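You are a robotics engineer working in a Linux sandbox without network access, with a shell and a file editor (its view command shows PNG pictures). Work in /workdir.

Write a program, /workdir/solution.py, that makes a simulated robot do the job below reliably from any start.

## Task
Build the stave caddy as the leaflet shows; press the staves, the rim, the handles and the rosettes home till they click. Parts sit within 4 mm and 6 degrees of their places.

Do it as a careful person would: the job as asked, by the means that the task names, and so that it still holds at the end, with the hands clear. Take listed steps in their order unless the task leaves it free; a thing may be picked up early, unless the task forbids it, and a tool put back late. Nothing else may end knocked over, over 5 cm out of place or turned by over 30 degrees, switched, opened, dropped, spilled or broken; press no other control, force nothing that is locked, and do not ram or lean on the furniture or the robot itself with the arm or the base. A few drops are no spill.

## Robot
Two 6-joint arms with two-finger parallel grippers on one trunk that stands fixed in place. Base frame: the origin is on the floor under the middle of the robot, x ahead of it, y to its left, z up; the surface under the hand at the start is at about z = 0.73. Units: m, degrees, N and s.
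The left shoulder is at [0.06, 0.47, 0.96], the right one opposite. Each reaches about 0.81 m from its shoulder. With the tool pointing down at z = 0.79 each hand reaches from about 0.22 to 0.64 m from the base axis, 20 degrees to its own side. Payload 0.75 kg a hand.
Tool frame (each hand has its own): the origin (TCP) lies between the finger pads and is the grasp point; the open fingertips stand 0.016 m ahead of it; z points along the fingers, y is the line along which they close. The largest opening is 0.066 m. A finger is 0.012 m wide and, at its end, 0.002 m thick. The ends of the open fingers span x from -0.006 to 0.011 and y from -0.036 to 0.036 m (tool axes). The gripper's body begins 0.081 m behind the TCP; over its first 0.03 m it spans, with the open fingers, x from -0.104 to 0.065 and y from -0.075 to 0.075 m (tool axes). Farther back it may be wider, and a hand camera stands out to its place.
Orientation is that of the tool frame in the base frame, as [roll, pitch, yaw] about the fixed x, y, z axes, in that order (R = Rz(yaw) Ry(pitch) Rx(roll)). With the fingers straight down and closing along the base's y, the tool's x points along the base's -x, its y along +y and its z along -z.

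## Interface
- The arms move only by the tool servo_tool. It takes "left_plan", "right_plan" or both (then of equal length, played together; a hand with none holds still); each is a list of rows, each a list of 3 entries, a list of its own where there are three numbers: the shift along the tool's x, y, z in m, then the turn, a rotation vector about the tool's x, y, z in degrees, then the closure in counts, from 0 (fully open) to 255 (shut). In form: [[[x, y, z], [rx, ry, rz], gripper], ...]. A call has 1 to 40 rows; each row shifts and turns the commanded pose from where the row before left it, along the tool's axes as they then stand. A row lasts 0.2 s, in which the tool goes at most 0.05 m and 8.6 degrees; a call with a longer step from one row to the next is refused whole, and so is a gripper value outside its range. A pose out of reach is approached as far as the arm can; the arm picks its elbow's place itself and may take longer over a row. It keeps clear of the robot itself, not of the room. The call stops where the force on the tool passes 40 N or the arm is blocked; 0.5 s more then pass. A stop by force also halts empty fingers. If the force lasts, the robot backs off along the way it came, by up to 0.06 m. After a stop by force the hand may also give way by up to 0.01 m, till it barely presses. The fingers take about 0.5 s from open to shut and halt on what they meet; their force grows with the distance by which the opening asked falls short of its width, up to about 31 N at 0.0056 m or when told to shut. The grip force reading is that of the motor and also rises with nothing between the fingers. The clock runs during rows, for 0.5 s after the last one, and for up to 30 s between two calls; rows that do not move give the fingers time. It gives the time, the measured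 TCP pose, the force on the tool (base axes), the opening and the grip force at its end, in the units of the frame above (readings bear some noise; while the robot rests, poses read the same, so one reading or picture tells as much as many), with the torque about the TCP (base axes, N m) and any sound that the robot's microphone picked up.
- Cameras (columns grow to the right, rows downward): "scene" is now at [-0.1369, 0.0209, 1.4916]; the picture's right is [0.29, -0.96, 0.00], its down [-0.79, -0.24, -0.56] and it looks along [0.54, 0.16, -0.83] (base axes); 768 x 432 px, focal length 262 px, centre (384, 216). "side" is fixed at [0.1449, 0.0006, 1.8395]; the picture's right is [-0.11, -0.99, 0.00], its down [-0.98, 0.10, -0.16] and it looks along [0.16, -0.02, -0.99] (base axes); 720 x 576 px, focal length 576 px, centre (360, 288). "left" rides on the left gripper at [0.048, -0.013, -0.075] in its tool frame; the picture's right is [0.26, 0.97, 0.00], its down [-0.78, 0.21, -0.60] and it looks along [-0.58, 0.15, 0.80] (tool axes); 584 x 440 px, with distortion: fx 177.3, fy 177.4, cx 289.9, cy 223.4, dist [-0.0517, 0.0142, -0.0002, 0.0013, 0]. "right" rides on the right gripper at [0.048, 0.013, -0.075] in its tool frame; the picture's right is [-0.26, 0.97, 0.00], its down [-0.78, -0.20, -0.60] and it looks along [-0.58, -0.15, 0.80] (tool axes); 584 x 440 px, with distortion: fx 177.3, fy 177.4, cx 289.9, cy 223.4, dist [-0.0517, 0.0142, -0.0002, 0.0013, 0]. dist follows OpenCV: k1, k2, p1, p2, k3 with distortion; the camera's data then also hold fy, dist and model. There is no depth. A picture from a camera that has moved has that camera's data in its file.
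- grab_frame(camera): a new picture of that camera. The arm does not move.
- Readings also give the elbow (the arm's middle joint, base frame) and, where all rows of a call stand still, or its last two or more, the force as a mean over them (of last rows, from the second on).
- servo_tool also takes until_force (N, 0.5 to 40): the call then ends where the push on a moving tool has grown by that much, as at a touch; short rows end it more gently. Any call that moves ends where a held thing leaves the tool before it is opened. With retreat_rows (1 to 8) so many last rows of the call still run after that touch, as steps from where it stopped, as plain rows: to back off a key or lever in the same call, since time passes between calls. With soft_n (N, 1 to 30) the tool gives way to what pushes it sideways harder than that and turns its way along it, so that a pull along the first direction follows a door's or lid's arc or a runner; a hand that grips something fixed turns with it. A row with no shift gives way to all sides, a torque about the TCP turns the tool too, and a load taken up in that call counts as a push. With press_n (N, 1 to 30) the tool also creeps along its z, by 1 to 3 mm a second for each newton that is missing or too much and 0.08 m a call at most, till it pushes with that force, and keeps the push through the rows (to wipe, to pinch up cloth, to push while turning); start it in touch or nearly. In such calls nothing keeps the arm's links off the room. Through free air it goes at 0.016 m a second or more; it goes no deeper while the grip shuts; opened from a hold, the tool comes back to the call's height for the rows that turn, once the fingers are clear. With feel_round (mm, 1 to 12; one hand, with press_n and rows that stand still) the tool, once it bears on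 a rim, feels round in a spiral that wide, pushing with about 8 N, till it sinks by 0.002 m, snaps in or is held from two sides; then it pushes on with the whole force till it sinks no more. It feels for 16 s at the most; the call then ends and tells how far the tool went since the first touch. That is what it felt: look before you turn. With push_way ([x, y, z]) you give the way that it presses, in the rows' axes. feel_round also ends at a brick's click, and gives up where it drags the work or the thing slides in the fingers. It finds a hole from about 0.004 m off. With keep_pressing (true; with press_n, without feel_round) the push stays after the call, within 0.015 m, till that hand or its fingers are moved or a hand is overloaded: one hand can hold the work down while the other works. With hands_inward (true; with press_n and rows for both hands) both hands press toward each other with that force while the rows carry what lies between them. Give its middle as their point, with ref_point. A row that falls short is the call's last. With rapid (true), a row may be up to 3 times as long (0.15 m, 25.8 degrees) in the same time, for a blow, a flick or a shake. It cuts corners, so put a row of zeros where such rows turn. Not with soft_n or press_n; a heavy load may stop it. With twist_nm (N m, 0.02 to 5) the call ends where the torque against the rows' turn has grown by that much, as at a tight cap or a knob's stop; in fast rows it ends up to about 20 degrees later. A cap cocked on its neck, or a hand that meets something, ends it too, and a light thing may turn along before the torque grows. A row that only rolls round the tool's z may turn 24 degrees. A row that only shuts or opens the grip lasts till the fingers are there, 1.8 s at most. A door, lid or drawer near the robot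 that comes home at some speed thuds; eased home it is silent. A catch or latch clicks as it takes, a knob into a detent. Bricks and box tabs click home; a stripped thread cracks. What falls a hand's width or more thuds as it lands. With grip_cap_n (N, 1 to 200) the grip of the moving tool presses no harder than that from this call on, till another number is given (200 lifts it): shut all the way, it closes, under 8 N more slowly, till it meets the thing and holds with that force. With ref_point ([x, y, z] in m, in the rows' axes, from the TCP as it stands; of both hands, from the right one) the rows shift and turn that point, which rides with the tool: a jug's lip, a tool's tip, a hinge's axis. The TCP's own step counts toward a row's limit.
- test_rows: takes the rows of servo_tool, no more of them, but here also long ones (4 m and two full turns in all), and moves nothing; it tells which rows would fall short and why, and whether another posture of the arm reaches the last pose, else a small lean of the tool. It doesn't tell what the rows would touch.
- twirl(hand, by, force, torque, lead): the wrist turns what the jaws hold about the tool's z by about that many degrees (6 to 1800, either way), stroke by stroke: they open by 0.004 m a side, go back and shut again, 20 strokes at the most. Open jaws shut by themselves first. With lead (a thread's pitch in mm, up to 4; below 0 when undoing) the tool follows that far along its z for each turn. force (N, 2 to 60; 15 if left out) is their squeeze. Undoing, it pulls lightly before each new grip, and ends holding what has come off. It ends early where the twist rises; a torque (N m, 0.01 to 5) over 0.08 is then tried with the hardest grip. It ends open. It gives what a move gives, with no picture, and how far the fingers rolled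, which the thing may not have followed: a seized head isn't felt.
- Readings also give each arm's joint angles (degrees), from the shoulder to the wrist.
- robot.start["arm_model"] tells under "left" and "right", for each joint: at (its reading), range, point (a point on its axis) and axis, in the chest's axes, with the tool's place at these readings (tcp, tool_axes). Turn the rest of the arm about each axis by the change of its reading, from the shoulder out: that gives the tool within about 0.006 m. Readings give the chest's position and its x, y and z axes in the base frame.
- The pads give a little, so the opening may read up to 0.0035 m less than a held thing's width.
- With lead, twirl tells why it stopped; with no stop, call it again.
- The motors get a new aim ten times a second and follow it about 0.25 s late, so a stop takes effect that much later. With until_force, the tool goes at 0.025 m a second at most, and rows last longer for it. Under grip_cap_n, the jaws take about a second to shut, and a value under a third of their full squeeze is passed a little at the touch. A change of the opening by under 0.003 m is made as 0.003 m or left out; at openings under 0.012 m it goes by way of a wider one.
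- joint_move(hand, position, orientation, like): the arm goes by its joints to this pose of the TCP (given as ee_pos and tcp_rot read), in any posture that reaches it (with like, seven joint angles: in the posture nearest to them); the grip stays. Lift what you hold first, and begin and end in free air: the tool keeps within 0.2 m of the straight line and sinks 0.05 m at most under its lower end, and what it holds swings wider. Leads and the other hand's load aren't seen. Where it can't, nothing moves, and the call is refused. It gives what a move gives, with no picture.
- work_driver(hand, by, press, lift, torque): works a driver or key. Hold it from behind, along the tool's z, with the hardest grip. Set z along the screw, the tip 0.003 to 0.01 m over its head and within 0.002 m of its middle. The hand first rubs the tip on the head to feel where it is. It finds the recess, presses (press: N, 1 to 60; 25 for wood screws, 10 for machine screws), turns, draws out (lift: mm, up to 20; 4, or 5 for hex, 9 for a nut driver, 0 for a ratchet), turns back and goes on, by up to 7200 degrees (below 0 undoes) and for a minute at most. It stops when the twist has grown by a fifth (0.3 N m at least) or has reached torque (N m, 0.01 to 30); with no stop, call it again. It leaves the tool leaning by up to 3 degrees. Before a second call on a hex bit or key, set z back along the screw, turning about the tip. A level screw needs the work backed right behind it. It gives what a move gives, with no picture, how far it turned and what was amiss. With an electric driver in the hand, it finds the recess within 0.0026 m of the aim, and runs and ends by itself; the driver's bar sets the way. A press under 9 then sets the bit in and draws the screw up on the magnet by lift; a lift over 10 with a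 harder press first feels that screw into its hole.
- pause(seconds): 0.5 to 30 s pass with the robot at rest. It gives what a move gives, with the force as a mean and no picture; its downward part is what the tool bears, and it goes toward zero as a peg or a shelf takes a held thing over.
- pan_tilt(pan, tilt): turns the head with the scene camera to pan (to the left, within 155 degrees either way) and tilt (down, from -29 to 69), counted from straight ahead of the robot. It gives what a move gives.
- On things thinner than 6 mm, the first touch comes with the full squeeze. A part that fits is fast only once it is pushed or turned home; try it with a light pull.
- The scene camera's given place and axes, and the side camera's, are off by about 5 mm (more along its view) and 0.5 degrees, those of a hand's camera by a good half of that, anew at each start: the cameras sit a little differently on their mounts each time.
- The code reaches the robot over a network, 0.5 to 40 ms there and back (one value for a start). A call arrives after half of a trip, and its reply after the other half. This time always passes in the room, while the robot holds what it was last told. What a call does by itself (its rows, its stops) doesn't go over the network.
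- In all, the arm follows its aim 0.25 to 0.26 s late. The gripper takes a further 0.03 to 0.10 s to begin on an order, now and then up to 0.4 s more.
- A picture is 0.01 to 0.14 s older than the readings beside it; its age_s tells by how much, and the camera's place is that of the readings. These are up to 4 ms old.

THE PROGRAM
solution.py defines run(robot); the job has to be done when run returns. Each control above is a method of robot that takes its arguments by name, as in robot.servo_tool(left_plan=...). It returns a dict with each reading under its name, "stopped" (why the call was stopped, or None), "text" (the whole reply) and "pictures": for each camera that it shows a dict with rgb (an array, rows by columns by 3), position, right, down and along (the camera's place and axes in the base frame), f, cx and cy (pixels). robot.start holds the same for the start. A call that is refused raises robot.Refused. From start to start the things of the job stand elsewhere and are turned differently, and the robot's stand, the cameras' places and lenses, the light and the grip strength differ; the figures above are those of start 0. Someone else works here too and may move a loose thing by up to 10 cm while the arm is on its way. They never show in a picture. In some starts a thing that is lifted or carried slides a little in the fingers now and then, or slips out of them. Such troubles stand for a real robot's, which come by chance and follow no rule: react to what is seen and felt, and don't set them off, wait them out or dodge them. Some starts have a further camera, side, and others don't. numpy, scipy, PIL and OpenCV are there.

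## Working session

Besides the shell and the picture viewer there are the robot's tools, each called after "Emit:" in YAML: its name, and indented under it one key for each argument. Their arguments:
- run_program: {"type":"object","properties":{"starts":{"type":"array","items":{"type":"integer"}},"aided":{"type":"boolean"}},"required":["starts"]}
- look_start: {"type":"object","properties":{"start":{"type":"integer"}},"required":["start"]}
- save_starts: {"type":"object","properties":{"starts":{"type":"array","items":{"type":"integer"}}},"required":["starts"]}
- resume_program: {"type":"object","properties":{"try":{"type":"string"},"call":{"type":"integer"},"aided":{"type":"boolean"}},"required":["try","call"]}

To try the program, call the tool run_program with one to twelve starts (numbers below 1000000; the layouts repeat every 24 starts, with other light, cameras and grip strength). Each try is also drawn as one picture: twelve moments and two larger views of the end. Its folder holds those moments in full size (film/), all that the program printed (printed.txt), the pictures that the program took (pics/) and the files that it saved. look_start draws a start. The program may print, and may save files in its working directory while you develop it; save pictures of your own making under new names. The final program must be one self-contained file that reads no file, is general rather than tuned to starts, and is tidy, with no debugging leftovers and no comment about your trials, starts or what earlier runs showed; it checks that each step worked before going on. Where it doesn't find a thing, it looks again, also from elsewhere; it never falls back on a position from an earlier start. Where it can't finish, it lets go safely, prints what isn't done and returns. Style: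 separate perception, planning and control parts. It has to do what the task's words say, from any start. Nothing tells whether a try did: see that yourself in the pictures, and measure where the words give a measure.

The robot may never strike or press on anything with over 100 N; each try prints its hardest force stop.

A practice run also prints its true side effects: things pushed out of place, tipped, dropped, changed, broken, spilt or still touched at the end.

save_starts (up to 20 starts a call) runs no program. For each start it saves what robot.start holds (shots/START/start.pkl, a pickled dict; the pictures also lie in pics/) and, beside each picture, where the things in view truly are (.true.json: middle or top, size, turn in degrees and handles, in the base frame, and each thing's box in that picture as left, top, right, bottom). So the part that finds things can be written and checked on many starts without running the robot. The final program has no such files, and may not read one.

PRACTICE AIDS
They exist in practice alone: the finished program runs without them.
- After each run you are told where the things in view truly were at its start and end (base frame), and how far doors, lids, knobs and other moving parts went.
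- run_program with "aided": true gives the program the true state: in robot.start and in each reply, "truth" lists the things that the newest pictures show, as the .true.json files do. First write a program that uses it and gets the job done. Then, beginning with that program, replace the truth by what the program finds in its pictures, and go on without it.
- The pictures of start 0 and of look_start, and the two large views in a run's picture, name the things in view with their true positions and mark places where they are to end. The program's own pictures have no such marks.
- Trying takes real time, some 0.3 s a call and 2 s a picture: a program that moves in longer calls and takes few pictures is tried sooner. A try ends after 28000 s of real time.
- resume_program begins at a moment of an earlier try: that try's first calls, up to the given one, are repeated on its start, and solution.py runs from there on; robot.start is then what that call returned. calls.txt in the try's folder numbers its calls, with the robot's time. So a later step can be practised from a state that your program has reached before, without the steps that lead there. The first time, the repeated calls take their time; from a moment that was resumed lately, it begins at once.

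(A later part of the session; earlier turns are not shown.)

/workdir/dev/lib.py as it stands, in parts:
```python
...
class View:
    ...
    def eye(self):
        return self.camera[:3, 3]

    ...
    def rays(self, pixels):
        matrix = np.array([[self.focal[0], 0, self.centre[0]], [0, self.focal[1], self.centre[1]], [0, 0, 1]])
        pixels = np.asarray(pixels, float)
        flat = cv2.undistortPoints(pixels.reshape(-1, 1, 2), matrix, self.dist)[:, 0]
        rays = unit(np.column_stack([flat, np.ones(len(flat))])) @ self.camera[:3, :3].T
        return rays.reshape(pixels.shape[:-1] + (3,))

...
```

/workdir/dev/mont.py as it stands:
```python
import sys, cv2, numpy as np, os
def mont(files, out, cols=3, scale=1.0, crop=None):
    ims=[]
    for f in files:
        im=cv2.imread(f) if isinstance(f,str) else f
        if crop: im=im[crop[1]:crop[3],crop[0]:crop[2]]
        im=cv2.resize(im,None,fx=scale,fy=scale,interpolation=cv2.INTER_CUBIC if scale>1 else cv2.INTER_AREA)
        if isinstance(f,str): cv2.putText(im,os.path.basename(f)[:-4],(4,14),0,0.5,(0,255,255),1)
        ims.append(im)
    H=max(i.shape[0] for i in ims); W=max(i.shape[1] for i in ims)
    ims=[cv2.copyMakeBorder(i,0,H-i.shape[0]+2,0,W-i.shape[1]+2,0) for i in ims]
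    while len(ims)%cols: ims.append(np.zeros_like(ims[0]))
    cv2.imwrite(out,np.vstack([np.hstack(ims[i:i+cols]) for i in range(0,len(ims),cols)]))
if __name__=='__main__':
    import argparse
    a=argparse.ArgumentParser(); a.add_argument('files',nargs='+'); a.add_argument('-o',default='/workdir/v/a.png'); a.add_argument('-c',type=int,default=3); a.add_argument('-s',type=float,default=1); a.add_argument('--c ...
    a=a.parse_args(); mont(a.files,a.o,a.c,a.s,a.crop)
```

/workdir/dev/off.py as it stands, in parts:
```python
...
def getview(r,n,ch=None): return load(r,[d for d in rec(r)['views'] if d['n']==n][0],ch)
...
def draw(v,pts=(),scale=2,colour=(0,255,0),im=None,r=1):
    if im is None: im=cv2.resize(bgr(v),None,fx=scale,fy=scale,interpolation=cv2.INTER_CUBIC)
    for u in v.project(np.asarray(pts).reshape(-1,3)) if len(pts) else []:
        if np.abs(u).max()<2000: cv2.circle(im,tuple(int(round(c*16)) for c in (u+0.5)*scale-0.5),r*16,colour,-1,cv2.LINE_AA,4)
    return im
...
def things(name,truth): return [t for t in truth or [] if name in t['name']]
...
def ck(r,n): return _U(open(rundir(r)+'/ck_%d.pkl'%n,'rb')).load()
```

```bash
cd /workdir/dev && cat views.py off.py | head -90; cat src/43_pad.py src/44_bands.py; ./py views.py 064_start59 78 76 2>&1 | tail -3
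```

```text
# usage: views.py RUN [n ...|-k] [c=3] [s=0.9]
from off import *
import sys
r=sys.argv[1]; opt=dict(a.split('=') for a in sys.argv[2:] if '=' in a); ns=[int(a) for a in sys.argv[2:] if '=' not in a]
V=rec(r)['views']
V=V[ns[0]:] if ns and ns[0]<0 else [d for d in V if not ns or d['n'] in ns]
ims=[]
for d in V:
    im=cv2.imread(d['file'])[:int(opt.get('h',345))].copy(); cv2.putText(im,'%d %s'%(d['n'],d['hand'][0]),(4,14),0,0.5,(0,255,255),1); ims.append(im)
mont(ims,'/workdir/v/a.png',int(opt.get('c',3)),float(opt.get('s',0.9)))
from lib import *
import pickle,json,glob,os,time
np.set_printoptions(suppress=True,linewidth=220,precision=2)
def rundir(r): return r if os.path.isdir(r) else sorted(glob.glob(f'/workdir/runs/{r}*'))[0]
import functools
@functools.lru_cache(64)
def rec(r):
    R=pickle.load(open(rundir(r)+'/rec.pkl','rb'))
    for h in ('left','right'):
        fs=sorted((f for f in glob.glob(f'{rundir(r)}/pics/*_{h}.png') if not os.path.basename(f).startswith('000')),key=lambda f:int(os.path.basename(f).split('_')[0]))
        vs=[d for d in R['views'] if d['hand']==h]
        for d,f in zip(vs[::-1],fs[::-1]): d['file']=f
    return R
LENS=dict(f=177.3,fy=177.4,cx=289.9,cy=223.4,dist=[-0.0517,0.0142,-0.0002,0.0013,0])
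import geo
_p=geo.start(0)['pictures']['right']; LENS={k:_p[k] for k in LENS}
def chain_of(d):
    ch=Chain(d['hand']); ch.offsets=d['offsets']; ch.mount_error=d['mount']; return ch
def load(r,d,ch=None):
    rgb=cv2.imread(d['file'])[...,::-1]
    ch=ch or chain_of(d)
    v=View(dict(LENS,rgb=rgb),ch.true_pose(d['joints'])@ch.mount(),d['joints'],d['width']); mask_fingers(v,ch.mount()); v.n=d['n']; v.truth=d.get('truth'); v.chain=ch; v.hand=d['hand']
    return v
def getview(r,n,ch=None): return load(r,[d for d in rec(r)['views'] if d['n']==n][0],ch)
def bgr(v): return np.ascontiguousarray(np.clip(v.rgb if hasattr(v,'rgb') else v,0,255).astype(np.uint8)[...,::-1])
def draw(v,pts=(),scale=2,colour=(0,255,0),im=None,r=1):
    if im is None: im=cv2.resize(bgr(v),None,fx=scale,fy=scale,interpolation=cv2.INTER_CUBIC)
    for u in v.project(np.asarray(pts).reshape(-1,3)) if len(pts) else []:
        if np.abs(u).max()<2000: cv2.circle(im,tuple(int(round(c*16)) for c in (u+0.5)*scale-0.5),r*16,colour,-1,cv2.LINE_AA,4)
    return im
def ortho(v,frame,hx,hy,res=0.25e-3):
    xs=np.arange(-hx,hx,res)+res/2; ys=np.arange(-hy,hy,res)+res/2
    P=np.stack(np.broadcast_arrays(xs[None,:],-ys[:,None],0.),-1)
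    u=v.project(apply(frame,P)).astype(np.float32)
    return cv2.remap(bgr(v),u,None,cv2.INTER_CUBIC)
from mont import mont
def things(name,truth): return [t for t in truth or [] if name in t['name']]
import lib as _lib
class _U(pickle.Unpickler):
    def persistent_load(self,i): return None
    def find_class(self,m,n): return getattr(_lib,n) if hasattr(_lib,n) and isinstance(getattr(_lib,n),type) and not m.startswith(('numpy','scipy')) else super().find_class(m,n)
def ck(r,n): return _U(open(rundir(r)+'/ck_%d.pkl'%n,'rb')).load()


PAD_CORE = box_sides(*np.subtract(PAD_HALF, PAD_ROUNDING), 3 * MM, 9)


def blueness(view):
    if "blue" not in view.cache:
        view.cache["blue"] = 150 * np.log((view.rgb[..., 2] + 15) / (view.rgb[..., 1] + 15))
    return view.cache["blue"]


def fit_pad(views, place, spread):
    """The pose of the pad's underside, from a guess, and how well its outline bears that out."""
    def outline(change, eye):
        pad = moved(place, change)
        points, normals = apply(pad, PAD_CORE[0]), PAD_CORE[1] @ pad[:3, :3].T
        far = ((eye - points) * normals).sum(1) < 0
        points[:, 2] += np.where(far, PAD_THICKNESS - PAD_ROUNDING, PAD_ROUNDING)
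        tangents = np.cross(UP, normals)
        return points + PAD_ROUNDING * unit(np.cross(tangents, eye - points)), tangents

    change, marks = fit_outline(views, outline, spread, layer=blueness, reaches=(6, 3, 2))
    return moved(place, change), support(marks)


def pad_guesses(view, middle, half, z):
    """Poses of patches that are purple and as large as the pad, the likeliest first."""
    chart = Chart(middle, half, z + 0.7 * PAD_THICKNESS, 2 * MM)
    shown = view.shows(chart.points)
    if not shown.any():
        return []
    layer = chart.of(view, blueness(view))
    layer = shown * np.clip(layer - np.median(layer[shown]), -15, 70)

    def paint(x, y):
        beyond = box_distance(x, y, *PAD_HALF)
        inside, around = beyond < 0, (beyond > 4 * MM) & (beyond < 16 * MM)
        return inside / inside.sum() - around / around.sum()

    found = chart.matches(layer, paint, 0.07, np.arange(0, 180, 5), 3, 0.05)
    return [flat_pose(x, y, z, yaw) for x, y, yaw, score in found if score > 12]


def find_pads(view, middle, half, z, spread=(10, 10, 10)):
    """Poses at which the view seems to show the pad lying at height z, the likeliest first."""
    fits = [fit_pad([view], guess, spread) for guess in pad_guesses(view, middle, half, z)]
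    return [place for place, backing in sorted(fits, key=lambda fit: -fit[1]) if backing > 0.6]


def ring_line(half_x, half_y, radius, step):
    """Points and tangents along a rectangle with rounded corners."""
    points, tangents = [], []
    for angle, (out, along) in zip((0, 90, 180, 270), itertools.cycle([(half_x, half_y), (half_y, half_x)])):
        straight = np.linspace(radius - along, along - radius, int(2 * along / step))
        points += [out * heading(angle) + s * heading(angle + 90) for s in straight]
        points.append((out - radius) * heading(angle) + (along - radius) * heading(angle + 90) + radius * heading(angle + 45))
        tangents += [heading(angle + 90)] * len(straight) + [heading(angle + 135)]
    return np.array(points), np.array(tangents)


BAND_LINE = ring_line(*BAND_HALF, BAND_CORNER, 3.5 * MM)


def band_wall(places, eye):
    """Middle points and tangents of a band's wall, and the offsets to its outline as seen from the eye."""
    axes, origins = np.swapaxes(places[..., :3, :3], -1, -2), places[..., None, :3, 3]
    centres, tangents, up = (BAND_LINE[0] + BAND_HEIGHT / 2 * UP) @ axes + origins, BAND_LINE[1] @ axes, axes[..., 2:, :]
    side = unit(np.cross(tangents, centres - eye))
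    return centres, tangents, 3 * MM * side + 5.2 * MM * np.sign((side * up).sum(-1, keepdims=True)) * up


def band_outline(place, eye):
    """Points and tangents of both outlines of a band's wall."""
    centres, tangents, offsets = band_wall(place, eye)
    return np.vstack([centres + offsets, centres - offsets]), np.vstack([tangents, tangents])


def band_relief(view, places):
    """How clearly the wall of a band at each of these poses stands out from both its sides (0 to 1)."""
    if "relief" not in view.cache:
        light = cv2.GaussianBlur(np.log(view.rgb + 25), (0, 0), 0.8)
        grey = light.mean(2, keepdims=True)
        view.cache["relief"] = np.dstack([0.6 * grey + 1.5 * (light - grey), 0.5 * roughness(view)]).astype(np.float32)
    centres, tangents, offsets = band_wall(places, view.eye)
    beyond = offsets + 3 * MM * unit(np.cross(tangents, np.cross(offsets, tangents)))
    pixels = view.project(np.array([centres + beyond, centres - beyond, centres + 0.55 * offsets, centres - 0.55 * offsets]))
    looks = view.read(pixels, view.cache["relief"])
    looks = ndimage.uniform_filter1d(looks, 3, axis=-2, mode="wrap")
    contrast = np.linalg.norm(looks[:2, None] - looks[2:], axis=-1).min((0, 1))
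    shown = (view.read(pixels, view.free) > 0.99).all(0)
    return (shown * contrast / (contrast + 0.15)).sum(-1) / np.maximum(shown.sum(-1), 0.5 * shown.shape[-1])


def roughness(view):
    """How busy the picture is about each pixel, from 0 to 1."""
    if "rough" not in view.cache:
        light = cv2.GaussianBlur(np.log(view.rgb + 25), (0, 0), 0.8)
        slope = np.hypot(cv2.Sobel(light, cv2.CV_32F, 1, 0), cv2.Sobel(light, cv2.CV_32F, 0, 1)).mean(2) / 8
        view.cache["rough"] = cv2.GaussianBlur(slope / (slope + 0.04), (0, 0), 1.0)
    return view.cache["rough"]


def band_guesses(view, middle, half, z):
    """Poses of rings that are as large as a band and rougher than what is about them."""
    chart = Chart(middle, half, z + 0.6 * BAND_HEIGHT, 2 * MM)
    shown = view.shows(chart.points)
    if not shown.any():
        return []
    layer = chart.of(view, roughness(view))
    layer = shown * (layer - np.median(layer[shown]))

    def paint(x, y):
        beyond = box_distance(x, y, *BAND_HALF, BAND_CORNER)
        wall, inside, outside = np.abs(beyond) < 4 * MM, np.abs(beyond + 20 * MM) < 6 * MM, np.abs(beyond - 16 * MM) < 4 * MM
        return wall / wall.sum() - 0.7 * inside / inside.sum() - 0.3 * outside / outside.sum()

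    found = chart.matches(layer, paint, 0.1, np.arange(0, 180, 4), 6, 0.06)
    return [flat_pose(x, y, z, yaw) for x, y, yaw, score in found if score > 0.16]


def fit_band(views, place):
    """The pose of a band that lies flat, from a guess, and how well its outline and relief bear it out."""
    def relief(trials):
        places = np.array([moved(place, trial) for trial in trials])
        return np.mean([band_relief(view, places) for view in views], 0)

    start, best = climb(relief, np.zeros(3), (4, 4, 2.5), 3)
    change, marks = fit_outline(views, lambda c, eye: band_outline(moved(place, start + c), eye), (2, 2, 1.5), reaches=(3, 2, 1.5))
    return moved(place, start + change), (support(marks) + best) / 2


def band_contrast(view, places):
    """How clearly the colour changes across the outline of a band at each of these poses (0 to 1)."""
    if "hue" not in view.cache:
        light = cv2.GaussianBlur(np.log(view.rgb + 25), (0, 0), 1.0)
        view.cache["hue"] = 4 * light - 3.7 * light.mean(2, keepdims=True)
    centres, tangents, offsets = band_wall(places, view.eye)
    across = 1.5 * MM * unit(np.cross(tangents, np.cross(offsets, tangents)))
    pixels = view.project(centres + np.multiply.outer([1, -1], [offsets - across, offsets + across]))
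    hues, shown = view.read(pixels, view.cache["hue"]), (view.read(pixels, view.free) > 0.99).all(1)
    changes = ndimage.uniform_filter1d((hues[:, 0] - hues[:, 1]) * shown[..., None], 5, axis=-2, mode="wrap")
    contrast = np.linalg.norm(changes, axis=-1)
    return (contrast / (contrast + 0.15) * shown).sum((0, -1)) / np.maximum(shown.sum((0, -1)), 0.6 * shown.shape[-1])


def about_wall(roll):
    """The turn about the gripped wall, in a band's frame, that raises the opposite wall."""
    pivot = np.array([0, BAND_HALF[1], BAND_HEIGHT / 2])
    return pose(pivot, spin(0, -roll)) @ pose(-pivot)


def sight_held_band(views, tools, load):
    """The pose in the tool frame of a band that may have slid, swung or drooped in the fingers, and its contrast."""
    def slid(trial):
        return nudged(np.eye(4), (trial[0], 0, trial[1], 0, trial[2], 0)) @ load @ about_wall(-trial[3])

    def score(trials):
        loads = np.diag([1, 0.985, 1, 1]) @ np.array([slid(trial) for trial in trials])
        contrast = np.mean([band_contrast(view, tool @ loads) for view, tool in zip(views, tools)], 0)
        return contrast - 0.008 * (soften(trials / (5, 1.5, 2, 3), 1) ** 2).sum(1)

    trials = np.array(list(itertools.product(np.arange(-9.6, 9.7, 1.6), (-3, 0, 3, 6), range(-15, 16, 3), (0, 4, 8, 12))))
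    best, contrast = climb(score, trials[score(trials).argmax()], (1, 2, 2, 1.5))
    note("held band", best, contrast)
    return slid(best), contrast


def band_tint(view, places, colour):
    """The share of the visible top of a band, at each of these poses, that has this colour."""
    if colour not in view.cache:
        red, green, blue = np.moveaxis(cv2.GaussianBlur(view.rgb + 10, (0, 0), 1), -1, 0)
        brown = (red > 1.5 * blue) & (red * blue < 1.17 * green ** 2)
        colours = np.select([brown, red + blue - 2 * green > 21, green < 120], ["brown", "pink", "black"], "cream")
        view.cache[colour] = np.float32(colours == colour)
    pixels = view.project(band_wall(places, view.eye)[0] + 5.5 * MM * places[..., None, :3, 2])
    shown = view.read(pixels, view.free) > 0.99
    return (view.read(pixels, view.cache[colour]) * shown).sum(-1) / np.maximum(shown.sum(-1), 0.35 * shown.shape[-1])


def sight_placed_band(views, base, layer):
    """The pose of a band that has been let go over the staves, on its layer or caught by their tops; None if it is not there."""
    def poses(trials):
        middles = np.array([pose(trial[:3] * MM, spin(1, trial[4]) @ spin(0, trial[3])) for trial in trials])
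        return base @ middles @ pose(-BAND_HEIGHT / 2 * UP)

    def score(trials):
        return np.concatenate([np.mean([band_contrast(view, places) * band_tint(view, places, BANDS[layer]) for view in views], 0)
                               for places in np.array_split(poses(trials), len(trials) // 1000 + 1)])

    middle = (layer + 0.5) * BAND_HEIGHT / MM
    seated = np.array(list(itertools.product(range(-2, 3), range(-2, 3), middle + np.array([-2, 0, 2]), [0], [0])))
    caught = np.array(list(itertools.product(range(-9, 10, 3), range(-12, 13, 3), (88, 92, 96), range(-40, 41, 8), range(-21, 22, 7))), float)
    caught[:, 2] -= np.abs(np.sin(np.radians(caught[:, 3:]))) @ BAND_HALF[::-1] / MM
    caught = caught[caught[:, 2] > middle + 4]
    scores = score(seated)
    best, likeness = max((seated[scores.argmax()], scores.max() + 0.03),
                         climb(score, caught[score(caught).argmax()], (1.5, 1.5, 2, 3, 3), 4), key=lambda fit: fit[1])
    note("band on", best, likeness, scores.max())
    return poses([best])[0] if likeness > 0.45 else None


def find_bands(view, middle, half, z):
    """The poses of the bands that the view seems to show at height z, by colour."""
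    found = {}
    for place, backing in sorted((fit_band([view], guess) for guess in band_guesses(view, middle, half, z)), key=lambda fit: -fit[1]):
        for colour in BANDS:
            if backing > 0.47 and band_tint(view, place, colour) > 0.6:
                found.setdefault(colour, place)
    return found
```

```bash
cd /workdir/dev && ./py views.py 064_start59 74 76 78 85 87 89 c=3
```

```text
(no output)
```

View /workdir/v/a.png

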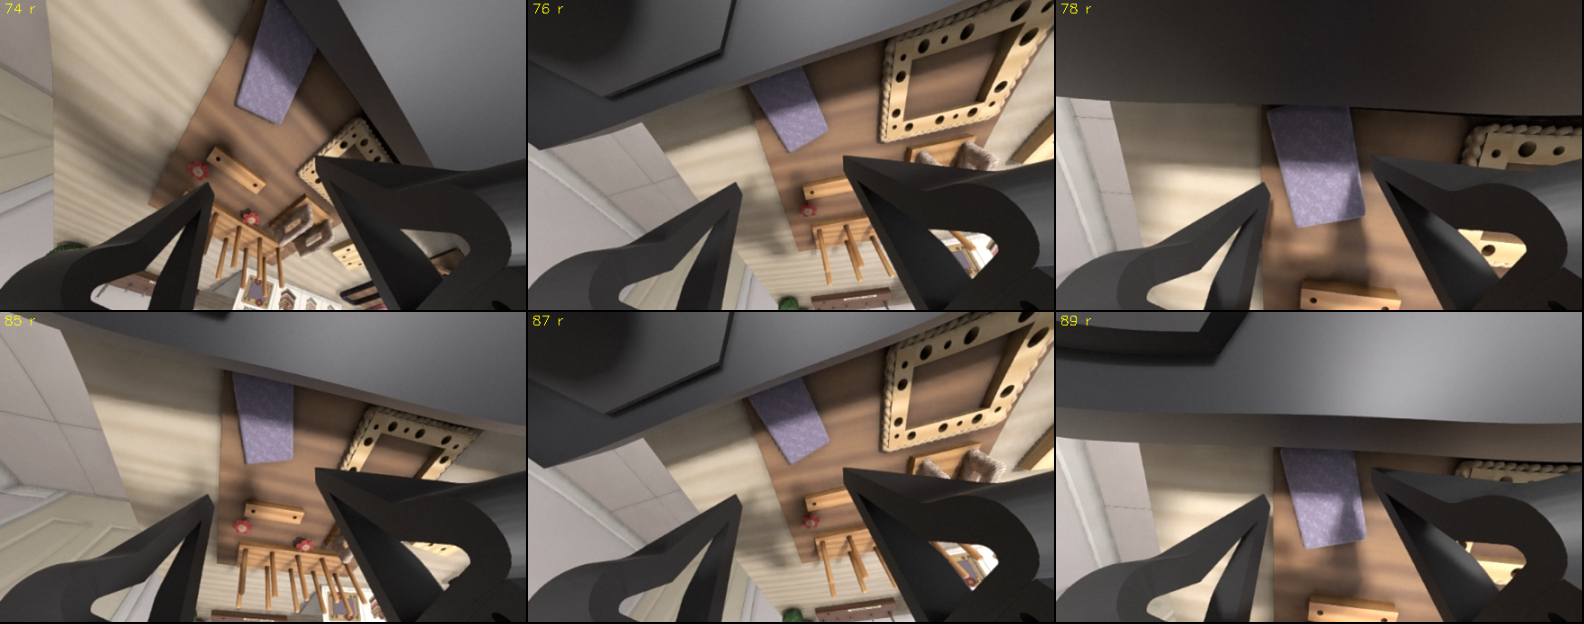

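```bash
cd /workdir/dev && cat src/20_view.py src/40_edges.py src/05_kit.py
```

```text
# ======================================================================================
# Perception: pictures
# ======================================================================================

class View:
    """A picture with its lens and the pose of its camera."""

    def __init__(self, picture, camera=None, joints=None, width=None):
        self.rgb = np.asarray(picture["rgb"], np.float32)
        self.focal = np.array([picture["f"], picture.get("fy", picture["f"])], float)
        self.centre = np.array([picture["cx"], picture["cy"]], float)
        self.dist = np.array(picture.get("dist", np.zeros(5)), float)
        if camera is None:
            axes = np.column_stack([picture["right"], picture["down"], picture["along"]])
            camera = pose(picture["position"], Rotation.from_matrix(axes).as_matrix())
        self.camera, self.joints, self.width = camera, joints, width
        self.free = np.ones(self.rgb.shape[:2], np.float32)
        self.cache = {}

    @property
    def eye(self):
        return self.camera[:3, 3]

    def project(self, points, camera=None):
        camera = self.camera if camera is None else camera
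        p = (np.asarray(points) - camera[:3, 3]) @ camera[:3, :3]
        depth = np.maximum(p[..., 2], 1e-4)
        x, y = p[..., 0] / depth, p[..., 1] / depth
        k1, k2, p1, p2, _ = self.dist
        r2 = np.minimum(x * x + y * y, 6.0)
        k = 1 + k1 * r2 + k2 * r2 * r2
        u = x * k + 2 * p1 * x * y + p2 * (r2 + 2 * x * x)
        v = y * k + p1 * (r2 + 2 * y * y) + 2 * p2 * x * y
        return np.stack([u, v], -1) * self.focal + self.centre

    def rays(self, pixels):
        matrix = np.array([[self.focal[0], 0, self.centre[0]], [0, self.focal[1], self.centre[1]], [0, 0, 1]])
        pixels = np.asarray(pixels, float)
        flat = cv2.undistortPoints(pixels.reshape(-1, 1, 2), matrix, self.dist)[:, 0]
        rays = unit(np.column_stack([flat, np.ones(len(flat))])) @ self.camera[:3, :3].T
        return rays.reshape(pixels.shape[:-1] + (3,))

    def on_level(self, pixels, z):
        """The points at height z that these pixels show."""
        rays = self.rays(pixels)
        return self.eye + rays * ((z - self.eye[2]) / np.minimum(rays[..., 2], -1e-3))[..., None]

    def read(self, pixels, image=None):
        """Values of the picture, or of another layer of it, between the pixels; zero outside."""
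        pixels = np.asarray(pixels)
        count = pixels.size // 2
        flat = np.zeros((-(-count // 1024) * 1024, 2), np.float32)
        flat[:count] = np.clip(pixels.reshape(-1, 2), -1e4, 1e4)
        image = self.rgb if image is None else image
        values = cv2.remap(image, flat.reshape(-1, 1024, 2), None, cv2.INTER_LINEAR)
        return values.reshape((-1,) + image.shape[2:])[:count].reshape(pixels.shape[:-1] + image.shape[2:])

    def shows(self, points):
        """Which points lie in the picture and clear of the fingers."""
        return self.read(self.project(points), self.free) > 0.99

    def hide(self, corners, camera=None):
        """Marks what a convex body with these corners hides; its part behind the lens is cut off."""
        camera = self.camera if camera is None else camera
        depth = (corners - camera[:3, 3]) @ camera[:3, 2] - 2 * MM
        cuts = [corners[a] + (corners[b] - corners[a]) * depth[a] / (depth[a] - depth[b])
                for a in np.flatnonzero(depth > 0) for b in np.flatnonzero(depth <= 0)]
        if depth.max() > 0:
            pixels = self.project(np.vstack([corners[depth > 0], *cuts]), camera)
            cv2.fillConvexPoly(self.free, cv2.convexHull(np.round(pixels).astype(np.int32)), 0)

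    def shrunk(self, factor):
        """A coarser copy of the view, in which the grain of a near thing no longer shows."""
        view = copy.copy(self)
        view.rgb, view.free = (cv2.resize(layer, None, fx=1 / factor, fy=1 / factor, interpolation=cv2.INTER_AREA)
                               for layer in (self.rgb, self.free))
        view.focal, view.centre, view.cache = self.focal / factor, (self.centre + 0.5) / factor - 0.5, {}
        return view

    def riding_with(self, other):
        """A copy of the view for looking at what is held: nothing is hidden, and its camera is where the other's is."""
        view = copy.copy(self)
        view.free, view.camera = np.ones_like(self.free), other.camera
        return view

    def behind(self, bodies):
        """A copy of the view in which these convex bodies hide what lies behind them."""
        view = copy.copy(self)
        view.free = self.free.copy()
        for corners in bodies:
            view.hide(corners)
        return view


def gauss_newton(residuals, start, rounds=6, step=1e-3):
    """Least squares for small, well-scaled problems."""
    x = np.array(start, float)
    for _ in range(rounds):
        r = residuals(x)
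        jacobian = np.column_stack([(residuals(x + step * e) - r) / step for e in np.eye(len(x))])
        change = np.linalg.lstsq(jacobian, -r, rcond=None)[0]
        x += change
        if np.abs(change).max() < 2e-3:
            break
    return x


def soften(errors, scale):
    """Errors in units of scale, with the large ones made to count little."""
    e = errors / scale
    return np.sign(e) * 2 * np.sqrt(np.log1p(e * e / 4))


# ======================================================================================
# Perception: the hand's own fingers
# ======================================================================================

# Outline edges of the finger on the tool's +y side, from its inner face (mm), the side on
# which the background lies, and the number of points to check on each.
FINGER_EDGES = [((9.36, 5.30, 9.38), (16.54, 20.48, -26.12), 1, 12),
                ((2.68, 0.08, 16.89), (-2.10, 0.08, 16.43), -1, 5),
                ((-5.12, 0.93, 7.83), (-23.49, 6.00, -43.57), -1, 14)]
FINGER_HULLS = [[(7.5, 0, 18), (7.5, 3, 18), (-6, 0, 18), (-6, 3, 18), (18, 23, -28), (18, 4, -28),
                 (-30, 6, -58), (-30, 30, -58)],
                [(19, 4, -28), (19, 24, -28), (25, 6, -37), (25, 28, -37), (27, 6, -48), (27, 30, -48),
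                 (-30, 6, -58), (-30, 45, -58), (25, 6, -68), (25, 45, -68)]]
MOUNT_SPREAD = np.array([3.0, 3.0, 3.0, 0.3, 0.3, 0.3])


def finger_outline(view, mount, shifts=np.zeros(3)):
    """Pixels on the outline of both fingers, and the normals that point to the background."""
    pixels, normals = [], []
    for side in (-1, 1):
        for a, b, outward, count in FINGER_EDGES:
            points = (np.linspace(a, b, count) * MM + [0, view.width / 2, 0]) * [1, side, 1]
            u = view.project(points - shifts[..., None, :], mount)
            t = unit(np.gradient(u, axis=-2))
            pixels.append(u)
            normals.append(t[..., ::-1] * [1, -1] * outward * side)
    return np.concatenate(pixels, -2), np.concatenate(normals, -2)


def mask_fingers(view, mount):
    """Marks what the fingers and the gripper's body hide."""
    for side, hull in itertools.product((-1, 1), FINGER_HULLS):
        view.hide((np.array(hull) * MM + [0, view.width / 2, 0]) * [1, side, 1], mount)
    view.free[345:] = 0
    view.free = cv2.erode(view.free, np.ones((3, 3), np.uint8))


def sight_fingers(chain, views):
    """The mount error that the open fingers show, and their measured outline."""
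    view = views[0]
    light = np.mean([v.rgb.max(2) for v in views], axis=0)
    shifts = np.array(list(itertools.product(range(-11, 12), repeat=3)), float)
    u, n = finger_outline(view, chain.nominal_mount, shifts * MM)
    outside = np.minimum(view.read(u + 1.5 * n, light), view.read(u + 5 * n, light))
    scores = np.clip(outside - view.read(u - 1.5 * n, light), -60, 90).sum(1)
    fits = []
    for _ in range(4):
        best = shifts[scores.argmax()]
        scores[np.linalg.norm(shifts - best, axis=1) < 4] = -np.inf
        error = np.r_[best, 0, 0, 0]
        for reach in (2.5, 1.5, 1.0):
            outline = trace_fingers(view, chain.mount(error), light, reach)
            error = gauss_newton(lambda e: np.r_[finger_errors(chain, outline, e), e / MOUNT_SPREAD], error, 3)
        close = np.abs(finger_errors(chain, outline, error)) < 1.5
        fits.append((outline[2][close].sum(), error, outline))
    return max(fits, key=lambda f: f[0])[1:]


def trace_fingers(view, mount, light, reach):
    """The dark-to-light edges next to the expected outline, and a weight for each."""
    u, n = finger_outline(view, mount)
    steps = np.arange(-reach - 2, reach + 2.01, 0.25)
    profiles = view.read(u[:, None] + n[:, None] * steps[:, None], light)
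    first = (profiles[:, 12:-4] - profiles[:, 4:-12]).argmax(1)
    windows = np.array([p[k:k + 17] for p, k in zip(profiles, first)])
    low, high = windows[:, :2].mean(1), windows[:, -2:].mean(1)
    share = np.clip((high[:, None] - windows) / np.maximum(high - low, 1)[:, None], 0, 1)
    edge = u + n * (steps[first] + 0.25 * (share.sum(1) - 0.5))[:, None]
    return view, edge, np.clip((high - low - 25) / 40, 0, 1)


def finger_errors(chain, outline, mount_error):
    view, edge, weight = outline
    u, n = finger_outline(view, chain.mount(mount_error))
    return soften(((edge - u) * n).sum(1), 0.25) * weight



# ======================================================================================
# Perception: outlines
# ======================================================================================

def edge_strength(view, points, tangents):
    """How clearly an edge runs through each point along its tangent (-1 to 1), and whether it shows."""
    if "edges" not in view.cache:
        fine = cv2.resize(np.log(view.rgb + 25), None, fx=2, fy=2, interpolation=cv2.INTER_CUBIC)
        fine = cv2.GaussianBlur(fine, (0, 0), 0.9)
        gx, gy = cv2.Sobel(fine, cv2.CV_32F, 1, 0) / 4, cv2.Sobel(fine, cv2.CV_32F, 0, 1) / 4
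        view.cache["edges"] = np.dstack([(gx * gx).mean(2), (gx * gy).mean(2), (gy * gy).mean(2)])
    pixels = view.project(points)
    tx, ty = np.moveaxis(unit(view.project(points + tangents * MM) - pixels), -1, 0)
    xx, xy, yy = np.moveaxis(view.read(2 * pixels + 0.5, view.cache["edges"]), -1, 0)
    along = np.sqrt(np.maximum(xx * tx * tx + 2 * xy * tx * ty + yy * ty * ty, 0))
    across = np.sqrt(np.maximum(xx + yy - along * along, 0))
    shown = view.read(pixels, view.free) > 0.99
    return shown * (across - along) / (across + 0.06), shown


def cord_edges(view, centres, tangents, radius, flat=None):
    """Edge strengths on both sides of a round cord, or of one drawn out by the vector flat."""
    side = unit(np.cross(tangents, centres - view.eye))
    offset = radius * side
    if flat is not None:
        offset = offset + np.sign((side * flat).sum(-1, keepdims=True)) * flat
    return edge_strength(view, np.stack([centres + offset, centres - offset]), tangents)


def rod_score(views, feet, tops, count=8):
    """How clearly the views show both sides of staves that run from these feet to these tops."""
    shares = np.linspace(0, 1, count)[:, None]
    centres = feet[..., None, :] + shares * (tops - feet)[..., None, :]
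    total, weight = 0.0, 0.0
    for view in views:
        strength, shown = cord_edges(view, centres, unit(tops - feet)[..., None, :], STAVE_RADIUS)
        sides = strength.sum(-1)
        total = total + 0.5 * sides.mean(0) + 0.5 * sides.min(0)
        weight = weight + shown.sum(-1).mean(0)
    return total / np.maximum(weight, 0.7 * count)


def standing_score(views, places, low, high):
    """rod_score for upright staves, between two heights."""
    flat = np.asarray(places)[..., :3] * [1, 1, 0]
    return rod_score(views, flat + low * UP, flat + high * UP)


def climb(score, start, steps, rounds=5):
    """Searches ever finer grids about the best parameters so far; returns them and their score."""
    best, steps = np.array(start, float), np.array(steps, float)
    reach = range(-2, 3) if len(best) <= 3 else range(-1, 2)
    grid = np.array(list(itertools.product(reach, repeat=len(best))))
    for _ in range(rounds):
        trials = best + grid * steps
        scores = score(trials)
        best, steps = trials[scores.argmax()], steps * (0.5 if len(best) <= 3 else 0.7)
    return best, scores.max()


def laid_out(trials, points, shift=True):
    """A model's points (or, without shift, its directions) for each trial of x, y and yaw."""
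    turned = (points[:, 0] + 1j * points[:, 1]) * np.exp(1j * np.radians(trials[:, 2:3]))
    if shift:
        turned = turned + trials[:, :1] + 1j * trials[:, 1:2]
    return np.stack([turned.real, turned.imag, np.broadcast_to(points[:, 2], turned.shape)], -1)


def trial_of(place):
    return np.array([place[0, 3], place[1, 3], yaw_of(place)])


class Chart:
    """A grid on a level plane, for looking at the table from straight above."""

    def __init__(self, middle, half, z, cell):
        self.cell = cell
        steps = np.arange(-round(half / cell), round(half / cell) + 1) * cell
        self.points = np.stack(np.broadcast_arrays(middle[0] + steps[None, :], middle[1] + steps[:, None], z), -1)

    def of(self, view, layer=None):
        return view.read(view.project(self.points), layer)

    def stencil(self, paint, half, yaw):
        """A small chart of a model, turned by yaw; paint gives its value at a model's x and y."""
        steps = np.arange(-round(half / self.cell), round(half / self.cell) + 1) * self.cell
        local = (steps[None, :] + 1j * steps[:, None]) * np.exp(-1j * np.radians(yaw))
        return paint(local.real, local.imag).astype(np.float32)

    def matches(self, layer, paint, half, yaws, count, apart):
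        """The best places (x, y, yaw, score) of a stencil on a layer, no two closer than apart."""
        layer = layer.astype(np.float32)
        maps = np.array([cv2.filter2D(layer, -1, self.stencil(paint, half, yaw), borderType=cv2.BORDER_CONSTANT)
                         for yaw in yaws])
        best, which, found = maps.max(0), maps.argmax(0), []
        for _ in range(count):
            cell = np.unravel_index(best.argmax(), best.shape)
            found.append((*self.points[cell][:2], yaws[which[cell]], best[cell]))
            best[np.linalg.norm(self.points - self.points[cell], axis=2) < apart] = -np.inf
        return found


def box_distance(x, y, half_x, half_y, radius=0.0):
    """Distance beyond the outline of a rectangle with rounded corners; negative inside."""
    dx, dy = np.abs(x) - half_x + radius, np.abs(y) - half_y + radius
    return np.hypot(np.maximum(dx, 0), np.maximum(dy, 0)) + np.minimum(np.maximum(dx, dy), 0) - radius


def trace(view, points, tangents, image, reach):
    """The edges next to an outline: their pixels, normals and weights; NaN weighs what is hidden."""
    pixels = view.project(points)
    normals = unit(view.project(points + tangents * MM) - pixels)[:, ::-1] * [1, -1]
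    steps = np.arange(-reach - 1.25, reach + 1.26, 0.25)
    profiles = view.read(pixels[:, None] + normals[:, None] * steps[:, None], image).reshape(len(points), len(steps), -1)
    slopes, steps = np.sqrt(np.mean((profiles[:, 8:] - profiles[:, :-8]) ** 2, axis=2)), steps[4:-4]
    peaks = (slopes[:, 1:-1] >= slopes[:, :-2]) & (slopes[:, 1:-1] >= slopes[:, 2:])
    ranks = peaks * slopes[:, 1:-1] * np.exp(-(steps[1:-1] / reach) ** 2)
    best, rows = ranks.argmax(1) + 1, np.arange(len(points))
    before, top, after = (slopes[rows, best + k] for k in (-1, 0, 1))
    offsets = steps[best] + 0.125 * np.clip((after - before) / np.maximum(2 * top - before - after, 1e-6), -1, 1)
    weights = (ranks.max(1) > 0) * np.clip((top - 5) / 15, 0, 1)
    shown = view.read(pixels, view.free) > 0.99
    return pixels + normals * offsets[:, None], normals, np.where(shown, weights, np.nan)


def fit_outline(views, outline, spread, start=None, layer=None, reaches=(3.0, 2.0, 1.5)):
    """Fits a model to the edges in some views.

    outline(parameters, eye) gives the model's points and tangents; each parameter is expected
    within its spread of zero. Returns the parameters, and for each view and point how well an
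    edge bears it out (0 to 1; NaN where it is hidden).
    """
    spread = np.array(spread, float)
    x = np.zeros(len(spread)) if start is None else start / spread
    images = [view.rgb if layer is None else layer(view) for view in views]

    def misses(x):
        return np.array([((view.project(outline(x * spread, view.eye)[0]) - edge) * normal).sum(1)
                         for view, (edge, normal, _) in zip(views, traces)])

    for reach in reaches:
        traces = [trace(view, *outline(x * spread, view.eye), image, reach) for view, image in zip(views, images)]
        weights = np.array([t[2] for t in traces])
        x = gauss_newton(lambda x: np.r_[(soften(misses(x), 0.15 * reach) * np.nan_to_num(weights)).ravel(),
                                         soften(x, 1.0)], x, 3)
    return x * spread, weights * (np.abs(misses(x)) < 0.8)


def support(marks, least=0.3):
    """The share of an outline's visible points that edges bear out; less if too few are visible."""
    return np.nansum(marks) / max(np.isfinite(marks).sum(), least * np.size(marks))


def circles(centres, radius, count=10):
    """Points and tangents of level circles."""
    angles = 2 * np.pi * np.arange(count) / count
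    out = np.column_stack([np.cos(angles), np.sin(angles), np.zeros(count)])
    points = np.reshape(centres, (-1, 1, 3)) + radius * out
    return points.reshape(-1, 3), np.tile(np.cross(UP, out), (len(points), 1))


def box_sides(half_x, half_y, inset, count):
    """Points along a rectangle's four sides, short of its corners, and their outward normals."""
    points, normals = [], []
    for angle, (out, along) in zip((0, 90, 180, 270), itertools.cycle([(half_x, half_y), (half_y, half_x)])):
        points += [out * heading(angle) + s * heading(angle + 90) for s in np.linspace(inset - along, along - inset, count)]
        normals += [heading(angle)] * count
    return np.array(points), np.array(normals)


ANY_LEVEL = (10, 10, 10, 10)


def moved(place, change):
    """A level pose shifted along the base's x and y (mm), turned and, with a fourth number, raised."""
    shift = np.array([change[0], change[1], sum(change[3:])]) * MM
    return flat_pose(*place[:3, 3] + shift, yaw_of(place) + change[2])


def fit_load(view, tool, load, outline, reaches=(3, 2, 1.5)):
    """The pose in the tool frame of a part that may have slid or swung in the fingers, and its support.

    outline(pose, eye) gives the part's points and tangents.
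    """
    def moved_outline(change, eye):
        return outline(nudged(tool, change) @ load, eye)

    trials = np.array([(x, 0, z, 0, swing, 0) for x in range(-8, 9, 2) for z in range(-4, 11, 2) for swing in range(-16, 17, 2)])
    points, tangents = np.swapaxes([moved_outline(trial, view.eye) for trial in trials], 0, 1)
    starts = [np.zeros(6), trials[edge_strength(view, points, tangents)[0].mean(1).argmax()]]
    fits = [fit_outline([view], moved_outline, (3, 1, 3, 3, 5, 2), start, reaches=reaches) for start in starts]
    change, marks = max(fits, key=lambda fit: support(fit[1]))
    note("load", change, [support(f[1]) for f in fits])
    return nudged(np.eye(4), change) @ load, support(marks)


# ======================================================================================
# The kit, as the leaflet shows it
# ======================================================================================

def rectangle(x, y, z=0.0):
    return np.array([(x, y, z), (-x, y, z), (-x, -y, z), (x, -y, z)], float) * MM


def cuboid(x, y, low, high, middle=(0, 0)):
    return np.vstack([rectangle(x, y, low), rectangle(x, y, high)]) + np.array([*middle, 0]) * MM


def frame(x, y, inner_x, inner_y, height):
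    """The corners of a frame's four bars."""
    return [bar for side in (-1, 1) for bar in (cuboid(x, (y - inner_y) / 2, 0, height, (0, side * (y + inner_y) / 2)),
                                                cuboid((x - inner_x) / 2, y, 0, height, (side * (x + inner_x) / 2, 0)))]


TABLE, TRAY = 0.730, 0.738
BASE_HALF, BASE_TOP = (68 * MM, 52 * MM), 0.748
STAVE_HOLES = np.vstack([rectangle(36, 38), rectangle(54, 18), rectangle(0, 38)[::2]])
HOLE_RADIUS, HOLE_DEPTH = 4.65 * MM, 12 * MM
PAD_HALF, PAD_THICKNESS, PAD_ROUNDING = (46 * MM, 29 * MM), 14 * MM, 2.5 * MM
PAD_BODY = cuboid(46, 29, 0, 13)
STAVE_LENGTH, STAVE_RADIUS, STAVE_END_RADIUS, STAVE_TAPER = 96 * MM, 4.5 * MM, 3 * MM, 3 * MM
STAVE_TOP = BASE_TOP - HOLE_DEPTH + STAVE_LENGTH
STAVE_BODY, STAVE_CORE = cuboid(7, 7, -2, 96), cuboid(4.7, 4.7, 12, 96)
# A lying stave's pose has its origin in the middle and its x along the axis; this turns it into a standing one's.
FROM_FOOT = pose((-STAVE_LENGTH / 2, 0, 0), spin(1, 90))
STAVE_AXIS = np.outer(np.linspace(-0.5, 0.5, 7), (STAVE_LENGTH, 0, 0))
BANDS = ["black", "cream", "pink", "brown"]
BAND_HALF, BAND_CORNER, BAND_WALL, BAND_HEIGHT = (64 * MM, 48 * MM), 12 * MM, 7 * MM, 18 * MM
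BAND_BODY = frame(68, 52, 60, 44, 18)
HANDLE_HOLES = rectangle(54, 34)
ROSETTE_HOLES = rectangle(18, 38)[1::2]
RIM_HOLES = np.vstack([STAVE_HOLES, HANDLE_HOLES, ROSETTE_HOLES])
RIM_THICKNESS, RIM_WINDOW = 12 * MM, (44.5 * MM, 29.5 * MM)
RIM_BODY = [bar - RIM_THICKNESS * UP for bar in frame(68, 52, 44, 29, 12)]
CADDY_BODY = cuboid(72, 56, -18, 100)
HANDLE_CORNERS = np.array([(39.8, 0, 3.3), (30.8, 0, 39), (-30.8, 0, 39), (-39.8, 0, 3.3)]) * MM
HANDLE_RADIUS, HANDLE_PEG, HANDLE_TOP = 4.2 * MM, 9 * MM, 43 * MM
HANDLE_BODY = np.vstack([rectangle(46, 6, -2), rectangle(36, 6, 45)])
HANDLE_SEATS = [flat_pose(x * MM, 0, 0, 90) for x in (54, -54)]
# A rosette's heights are counted from the end of its pin.
ROSETTE_RADIUS, ROSETTE_PIN, ROSETTE_FACE = 15 * MM, 10 * MM, 18 * MM
HEART_RADIUS, HEART_TOP = 7.1 * MM, 22 * MM
PETAL_RADIUS, PETAL_MIDDLE = 4.6 * MM, np.array([11, 0, 18.8]) * MM
ROSETTE_BODY = cuboid(16, 16, 10, 23)
# Its petals, heart and collar as flattened balls: middle height, radius and half thickness.
ROSETTE_BALLS = np.array([(16, 14.5, 4), (19, 7, 3.2), (12.5, 7, 3)]) * MM
# How far it leans when it has tipped over onto its pin and its petals.
ROSETTE_TIPPED = 52

# The right tray's fixed racks, in the frame of the stave rack.
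RACK_PLACES = np.array([(x, y, 0) for x in (-22.5, 22.5) for y in (100, 50, 0, -50, -100)]) * MM
HANDLE_RACK, ROSETTE_RACK = flat_pose(-0.103, 0.082, 0, 0), flat_pose(-0.114, -0.0675, 0, 0)
HANDLE_SLOTS = [HANDLE_RACK @ flat_pose(0, y * MM, 12 * MM, 0) for y in (28, -28)]
RACK_HEIGHT, RACK_HOLE_RADIUS, TRAY_MIDDLE = 14 * MM, 5.1 * MM, (-0.116, 0, 0)
```

```bash
cd /workdir/dev && cat > q1.py <<'EOF'
from off import *
ims=[]
for n in (74,76,78,85,87,89):
    v=getview('064_start59',n); im=None
    print(n, v.eye)
    for z,c in ((0.845,(0,255,0)),(0.825,(0,255,255)),(0.805,(0,0,255))):
        P=np.array([(0.183,y,z) for y in np.arange(-0.7,0.0,0.005)])
        P=P[(P-v.eye)@v.camera[:3,2]>0.01]
        im=draw(v,P,1,c,im)
    ims.append(im[:345])
mont(ims,'/workdir/v/a.png',3,0.9)
EOF
./py q1.py
```

```text
74 [ 0.24 -0.4   0.96]
76 [ 0.2  -0.4   0.96]
78 [ 0.22 -0.39  0.86]
85 [ 0.2  -0.41  0.94]
87 [ 0.2  -0.4   0.96]
89 [ 0.2  -0.4   0.88]
```

View /workdir/v/a.png

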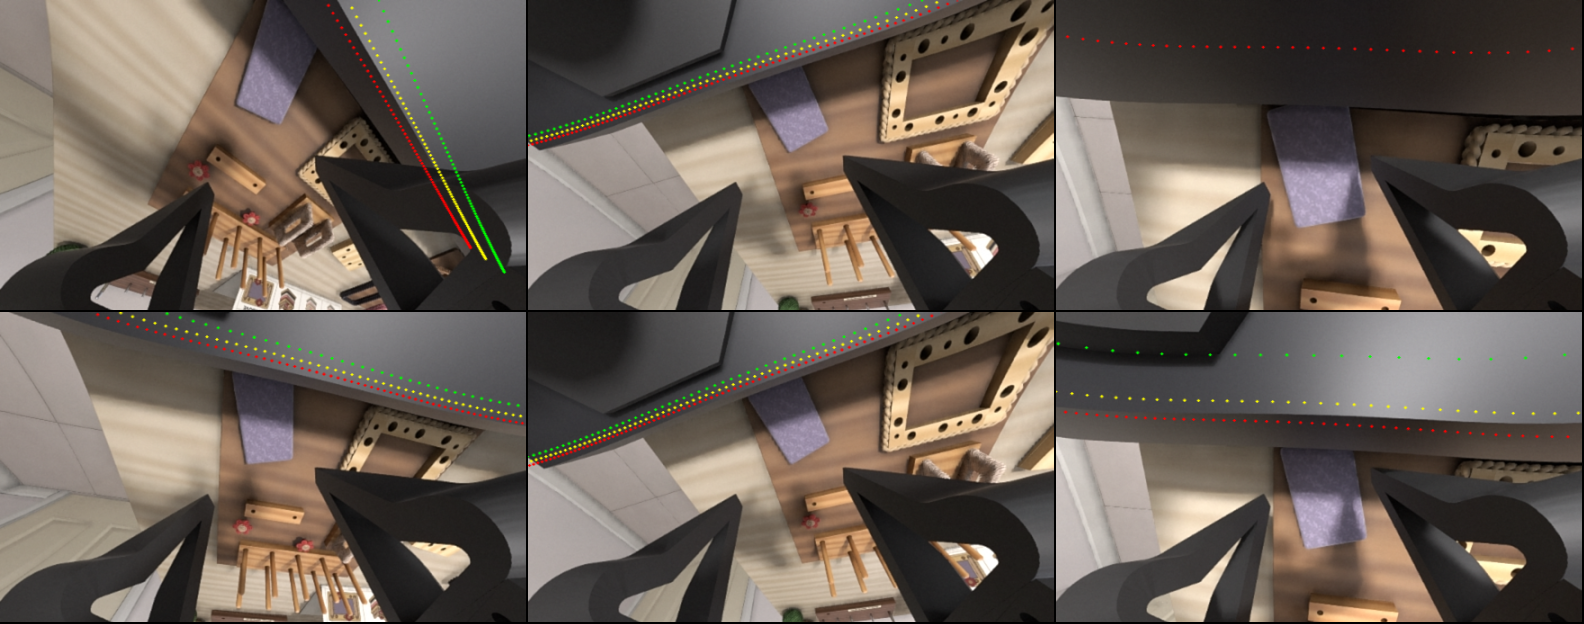

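```bash
cd /workdir/dev && cat > q2.py <<'EOF'
from off import *
top={74:(345,28),89:(244,104),76:(252,68),85:(280,57)}
bot={74:(330,62),89:(244,137),78:(244,104),76:(252,76),85:(280,72)}
for D in top,bot:
    A=[];b=[]
    for n,u in D.items():
        v=getview('064_start59',n); r=v.rays(np.array(u)/0.9); nrm=np.array([r[2],-r[0]]); nrm/=np.linalg.norm(nrm)
        A.append(nrm); b.append(nrm@v.eye[::2])
    x=np.linalg.lstsq(np.array(A),np.array(b),rcond=None)[0]; print(x*1000,(np.array(A)@x-b)*1000)
job=ck('064_start59',70); print(job.places['base'][:3,3], job.right.chain.offsets, job.right.chain.mount_error, job.left.chain.offsets)
print([t['centre'] for t in things('base',getview('064_start59',72).truth)])
EOF
./py q2.py; sed -n 1,80p src/10_robot.py; cat src/35_calib.py
```

```text
[188.8 826. ] [ 1.12 -1.48  0.43 -0.06]
[191.19 778.69] [-0.17 -0.84  0.38 -0.19  0.83]
[ 0.31 -0.02  0.75] [ 0.98 -0.39 -0.48 -1.18 -1.59  2.64] [-2.55 -5.34 11.05 -0.13  1.01 -0.86] [-0.31  0.02  0.42 -0.8  -0.79  0.48]
[[0.306, -0.023, 0.739]]

# ======================================================================================
# Kinematics
# ======================================================================================

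UPPER_ARM, FOREARM, HAND = np.array([0.06, 0.0, 0.3]), 0.3, 0.1995
FLANGE = np.array([[0.0, 0.0, 1.0], [0.0, 1.0, 0.0], [-1.0, 0.0, 0.0]])
JOINT_LOW = np.array([-150.0, -60.0, 30.0, -80.0, 8.0, -168.0])
JOINT_HIGH = np.array([150.0, 67.0, 160.0, 80.0, 120.0, 168.0])


class Chain:
    """One arm's links, with the offsets of its joints and the mount of its camera."""

    def __init__(self, name):
        self.side = 1.0 if name == "right" else -1.0
        self.shoulder = np.array([0.06, -0.47 * self.side, 0.96])
        place = np.array([0.0483, 0.0128 * self.side, -0.0742])
        along = unit([-0.5768, -0.1528 * self.side, 0.8025])
        right = unit(np.cross(UP, along)) * -1.0
        self.nominal_mount = pose(place, np.column_stack([right, np.cross(along, right), along]))
        self.offsets = np.zeros(6)
        self.mount_error = np.zeros(6)

    def mount(self, error=None):
        """The camera's pose in the tool frame."""
        error = self.mount_error if error is None else error
        nominal = self.nominal_mount
        return pose(nominal[:3, 3] + error[:3] * MM, nominal[:3, :3] @ from_rotvec(error[3:]))

    def links(self, q):
        """Tool pose, and a point and the direction of each joint's axis."""
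        s = self.side
        waist = spin(2, s * q[0])
        elbow = self.shoulder + waist @ spin(1, q[1]) @ UPPER_ARM
        fore = waist @ spin(1, q[1] + q[2] - 90)
        wrist = elbow + FOREARM * fore[:, 0]
        rolled = fore @ spin(0, s * q[3])
        hand = rolled @ spin(1, q[4]) @ spin(0, s * q[5])
        points = np.array([self.shoulder, self.shoulder, elbow, elbow, wrist, wrist])
        axes = np.array([s * UP, waist[:, 1], waist[:, 1], s * fore[:, 0], rolled[:, 1], s * hand[:, 0]])
        return pose(wrist + HAND * hand[:, 0], hand @ FLANGE), points, axes

    def forward(self, q):
        return self.links(q)[0]

    def levers(self, q, point):
        """Speed of a point that rides with the tool, per radian of each joint (6 x 3)."""
        _, points, axes = self.links(q)
        return np.cross(axes, point - points)

    def solve(self, tool):
        """Joint angles for a tool pose, elbow up; a pose beyond the reach is drawn in towards the shoulder."""
        s = self.side
        w = tool[:3, 3] - HAND * tool[:3, 2] - self.shoulder
        upper = np.linalg.norm(UPPER_ARM)
        crank = np.degrees(np.arctan2(UPPER_ARM[0], UPPER_ARM[2]))
        span = np.clip(np.linalg.norm(w), 0.05, upper + FOREARM - 3 * MM)
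        lift = np.degrees(np.arccos((upper ** 2 + span ** 2 - FOREARM ** 2) / (2 * upper * span)))
        bend = np.degrees(np.arccos((span ** 2 - upper ** 2 - FOREARM ** 2) / (2 * upper * FOREARM)))
        q1 = np.degrees(np.arctan2(np.hypot(w[0], w[1]), w[2])) - lift - crank
        q2 = bend + crank
        m = (spin(2, bearing(w)) @ spin(1, q1 + q2 - 90)).T @ tool[:3, :3] @ FLANGE.T
        wrist = np.degrees([s * np.arctan2(m[1, 0], -m[2, 0]), np.arccos(np.clip(m[0, 0], -1, 1)),
                            s * np.arctan2(m[0, 1], m[0, 2])])
        return np.array([s * bearing(w), q1, q2, *wrist])

    def true_pose(self, q):
        """Where the tool truly is when the motors read q."""
        return self.forward(q + self.offsets)

    def joints_for(self, tool):
        """What the motors read when the tool truly is at this pose."""
        return self.solve(tool) - self.offsets

    def margin(self, tool):
        """Degrees between a pose and the nearest end of a joint's useful range."""
        q = self.joints_for(tool)
        return min((q - JOINT_LOW).min(), (JOINT_HIGH - q).min())



OFFSET_SPREAD = np.array([1.0, 1.0, 1.5, 4.0, 4.0, 4.0])


def calibrate(records, outlines):
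    """Sets the joint offsets and camera mounts that make the sighted plates lie flat and keep still.

    A record holds a chain, a plate's name, its height and a sighting; outlines are those of each
    chain's fingers. A plate that was moved between two sightings only loses that one tie.
    Returns by how much each sighting misses its height.
    """
    chains = list(outlines)
    heights = np.array([z for _, _, z, _ in records])
    names = [name for _, name, _, _ in records]
    ties = [(i, names.index(name, i + 1)) for i, name in enumerate(names) if name in names[i + 1:]]

    def plates(x):
        own = dict(zip(chains, x.reshape(-1, 12)))
        mounts = {chain: chain.mount(own[chain][6:]) for chain in chains}
        return np.array([chain.forward(s.view.joints + own[chain][:6]) @ mounts[chain] @ s.from_camera
                         for chain, _, _, s in records])

    def residuals(x, slack):
        p = plates(x)
        parts = [soften(p[:, 2, 3] - heights, 0.5 * MM * slack), soften(p[:, :2, 2].ravel(), 0.004 * slack)]
        for i, j in ties:
            turn = wrap(yaw_of(p[i]) - yaw_of(p[j]), 180)
            parts.append(soften(np.r_[(p[i, :2, 3] - p[j, :2, 3]) / MM, 2 * turn], 0.5 * slack))
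        for chain, own in zip(chains, x.reshape(-1, 12)):
            parts += [own[:6] / OFFSET_SPREAD, own[6:] / MOUNT_SPREAD, finger_errors(chain, outlines[chain], own[6:])]
        return np.concatenate(parts)

    x = np.concatenate([np.r_[chain.offsets, chain.mount_error] for chain in chains])
    for slack in (12, 4, 1):
        x = gauss_newton(lambda x: residuals(x, slack), x, rounds=3)
    for chain, own in zip(chains, x.reshape(-1, 12)):
        chain.offsets, chain.mount_error = own[:6], own[6:]
    return plates(x)
```

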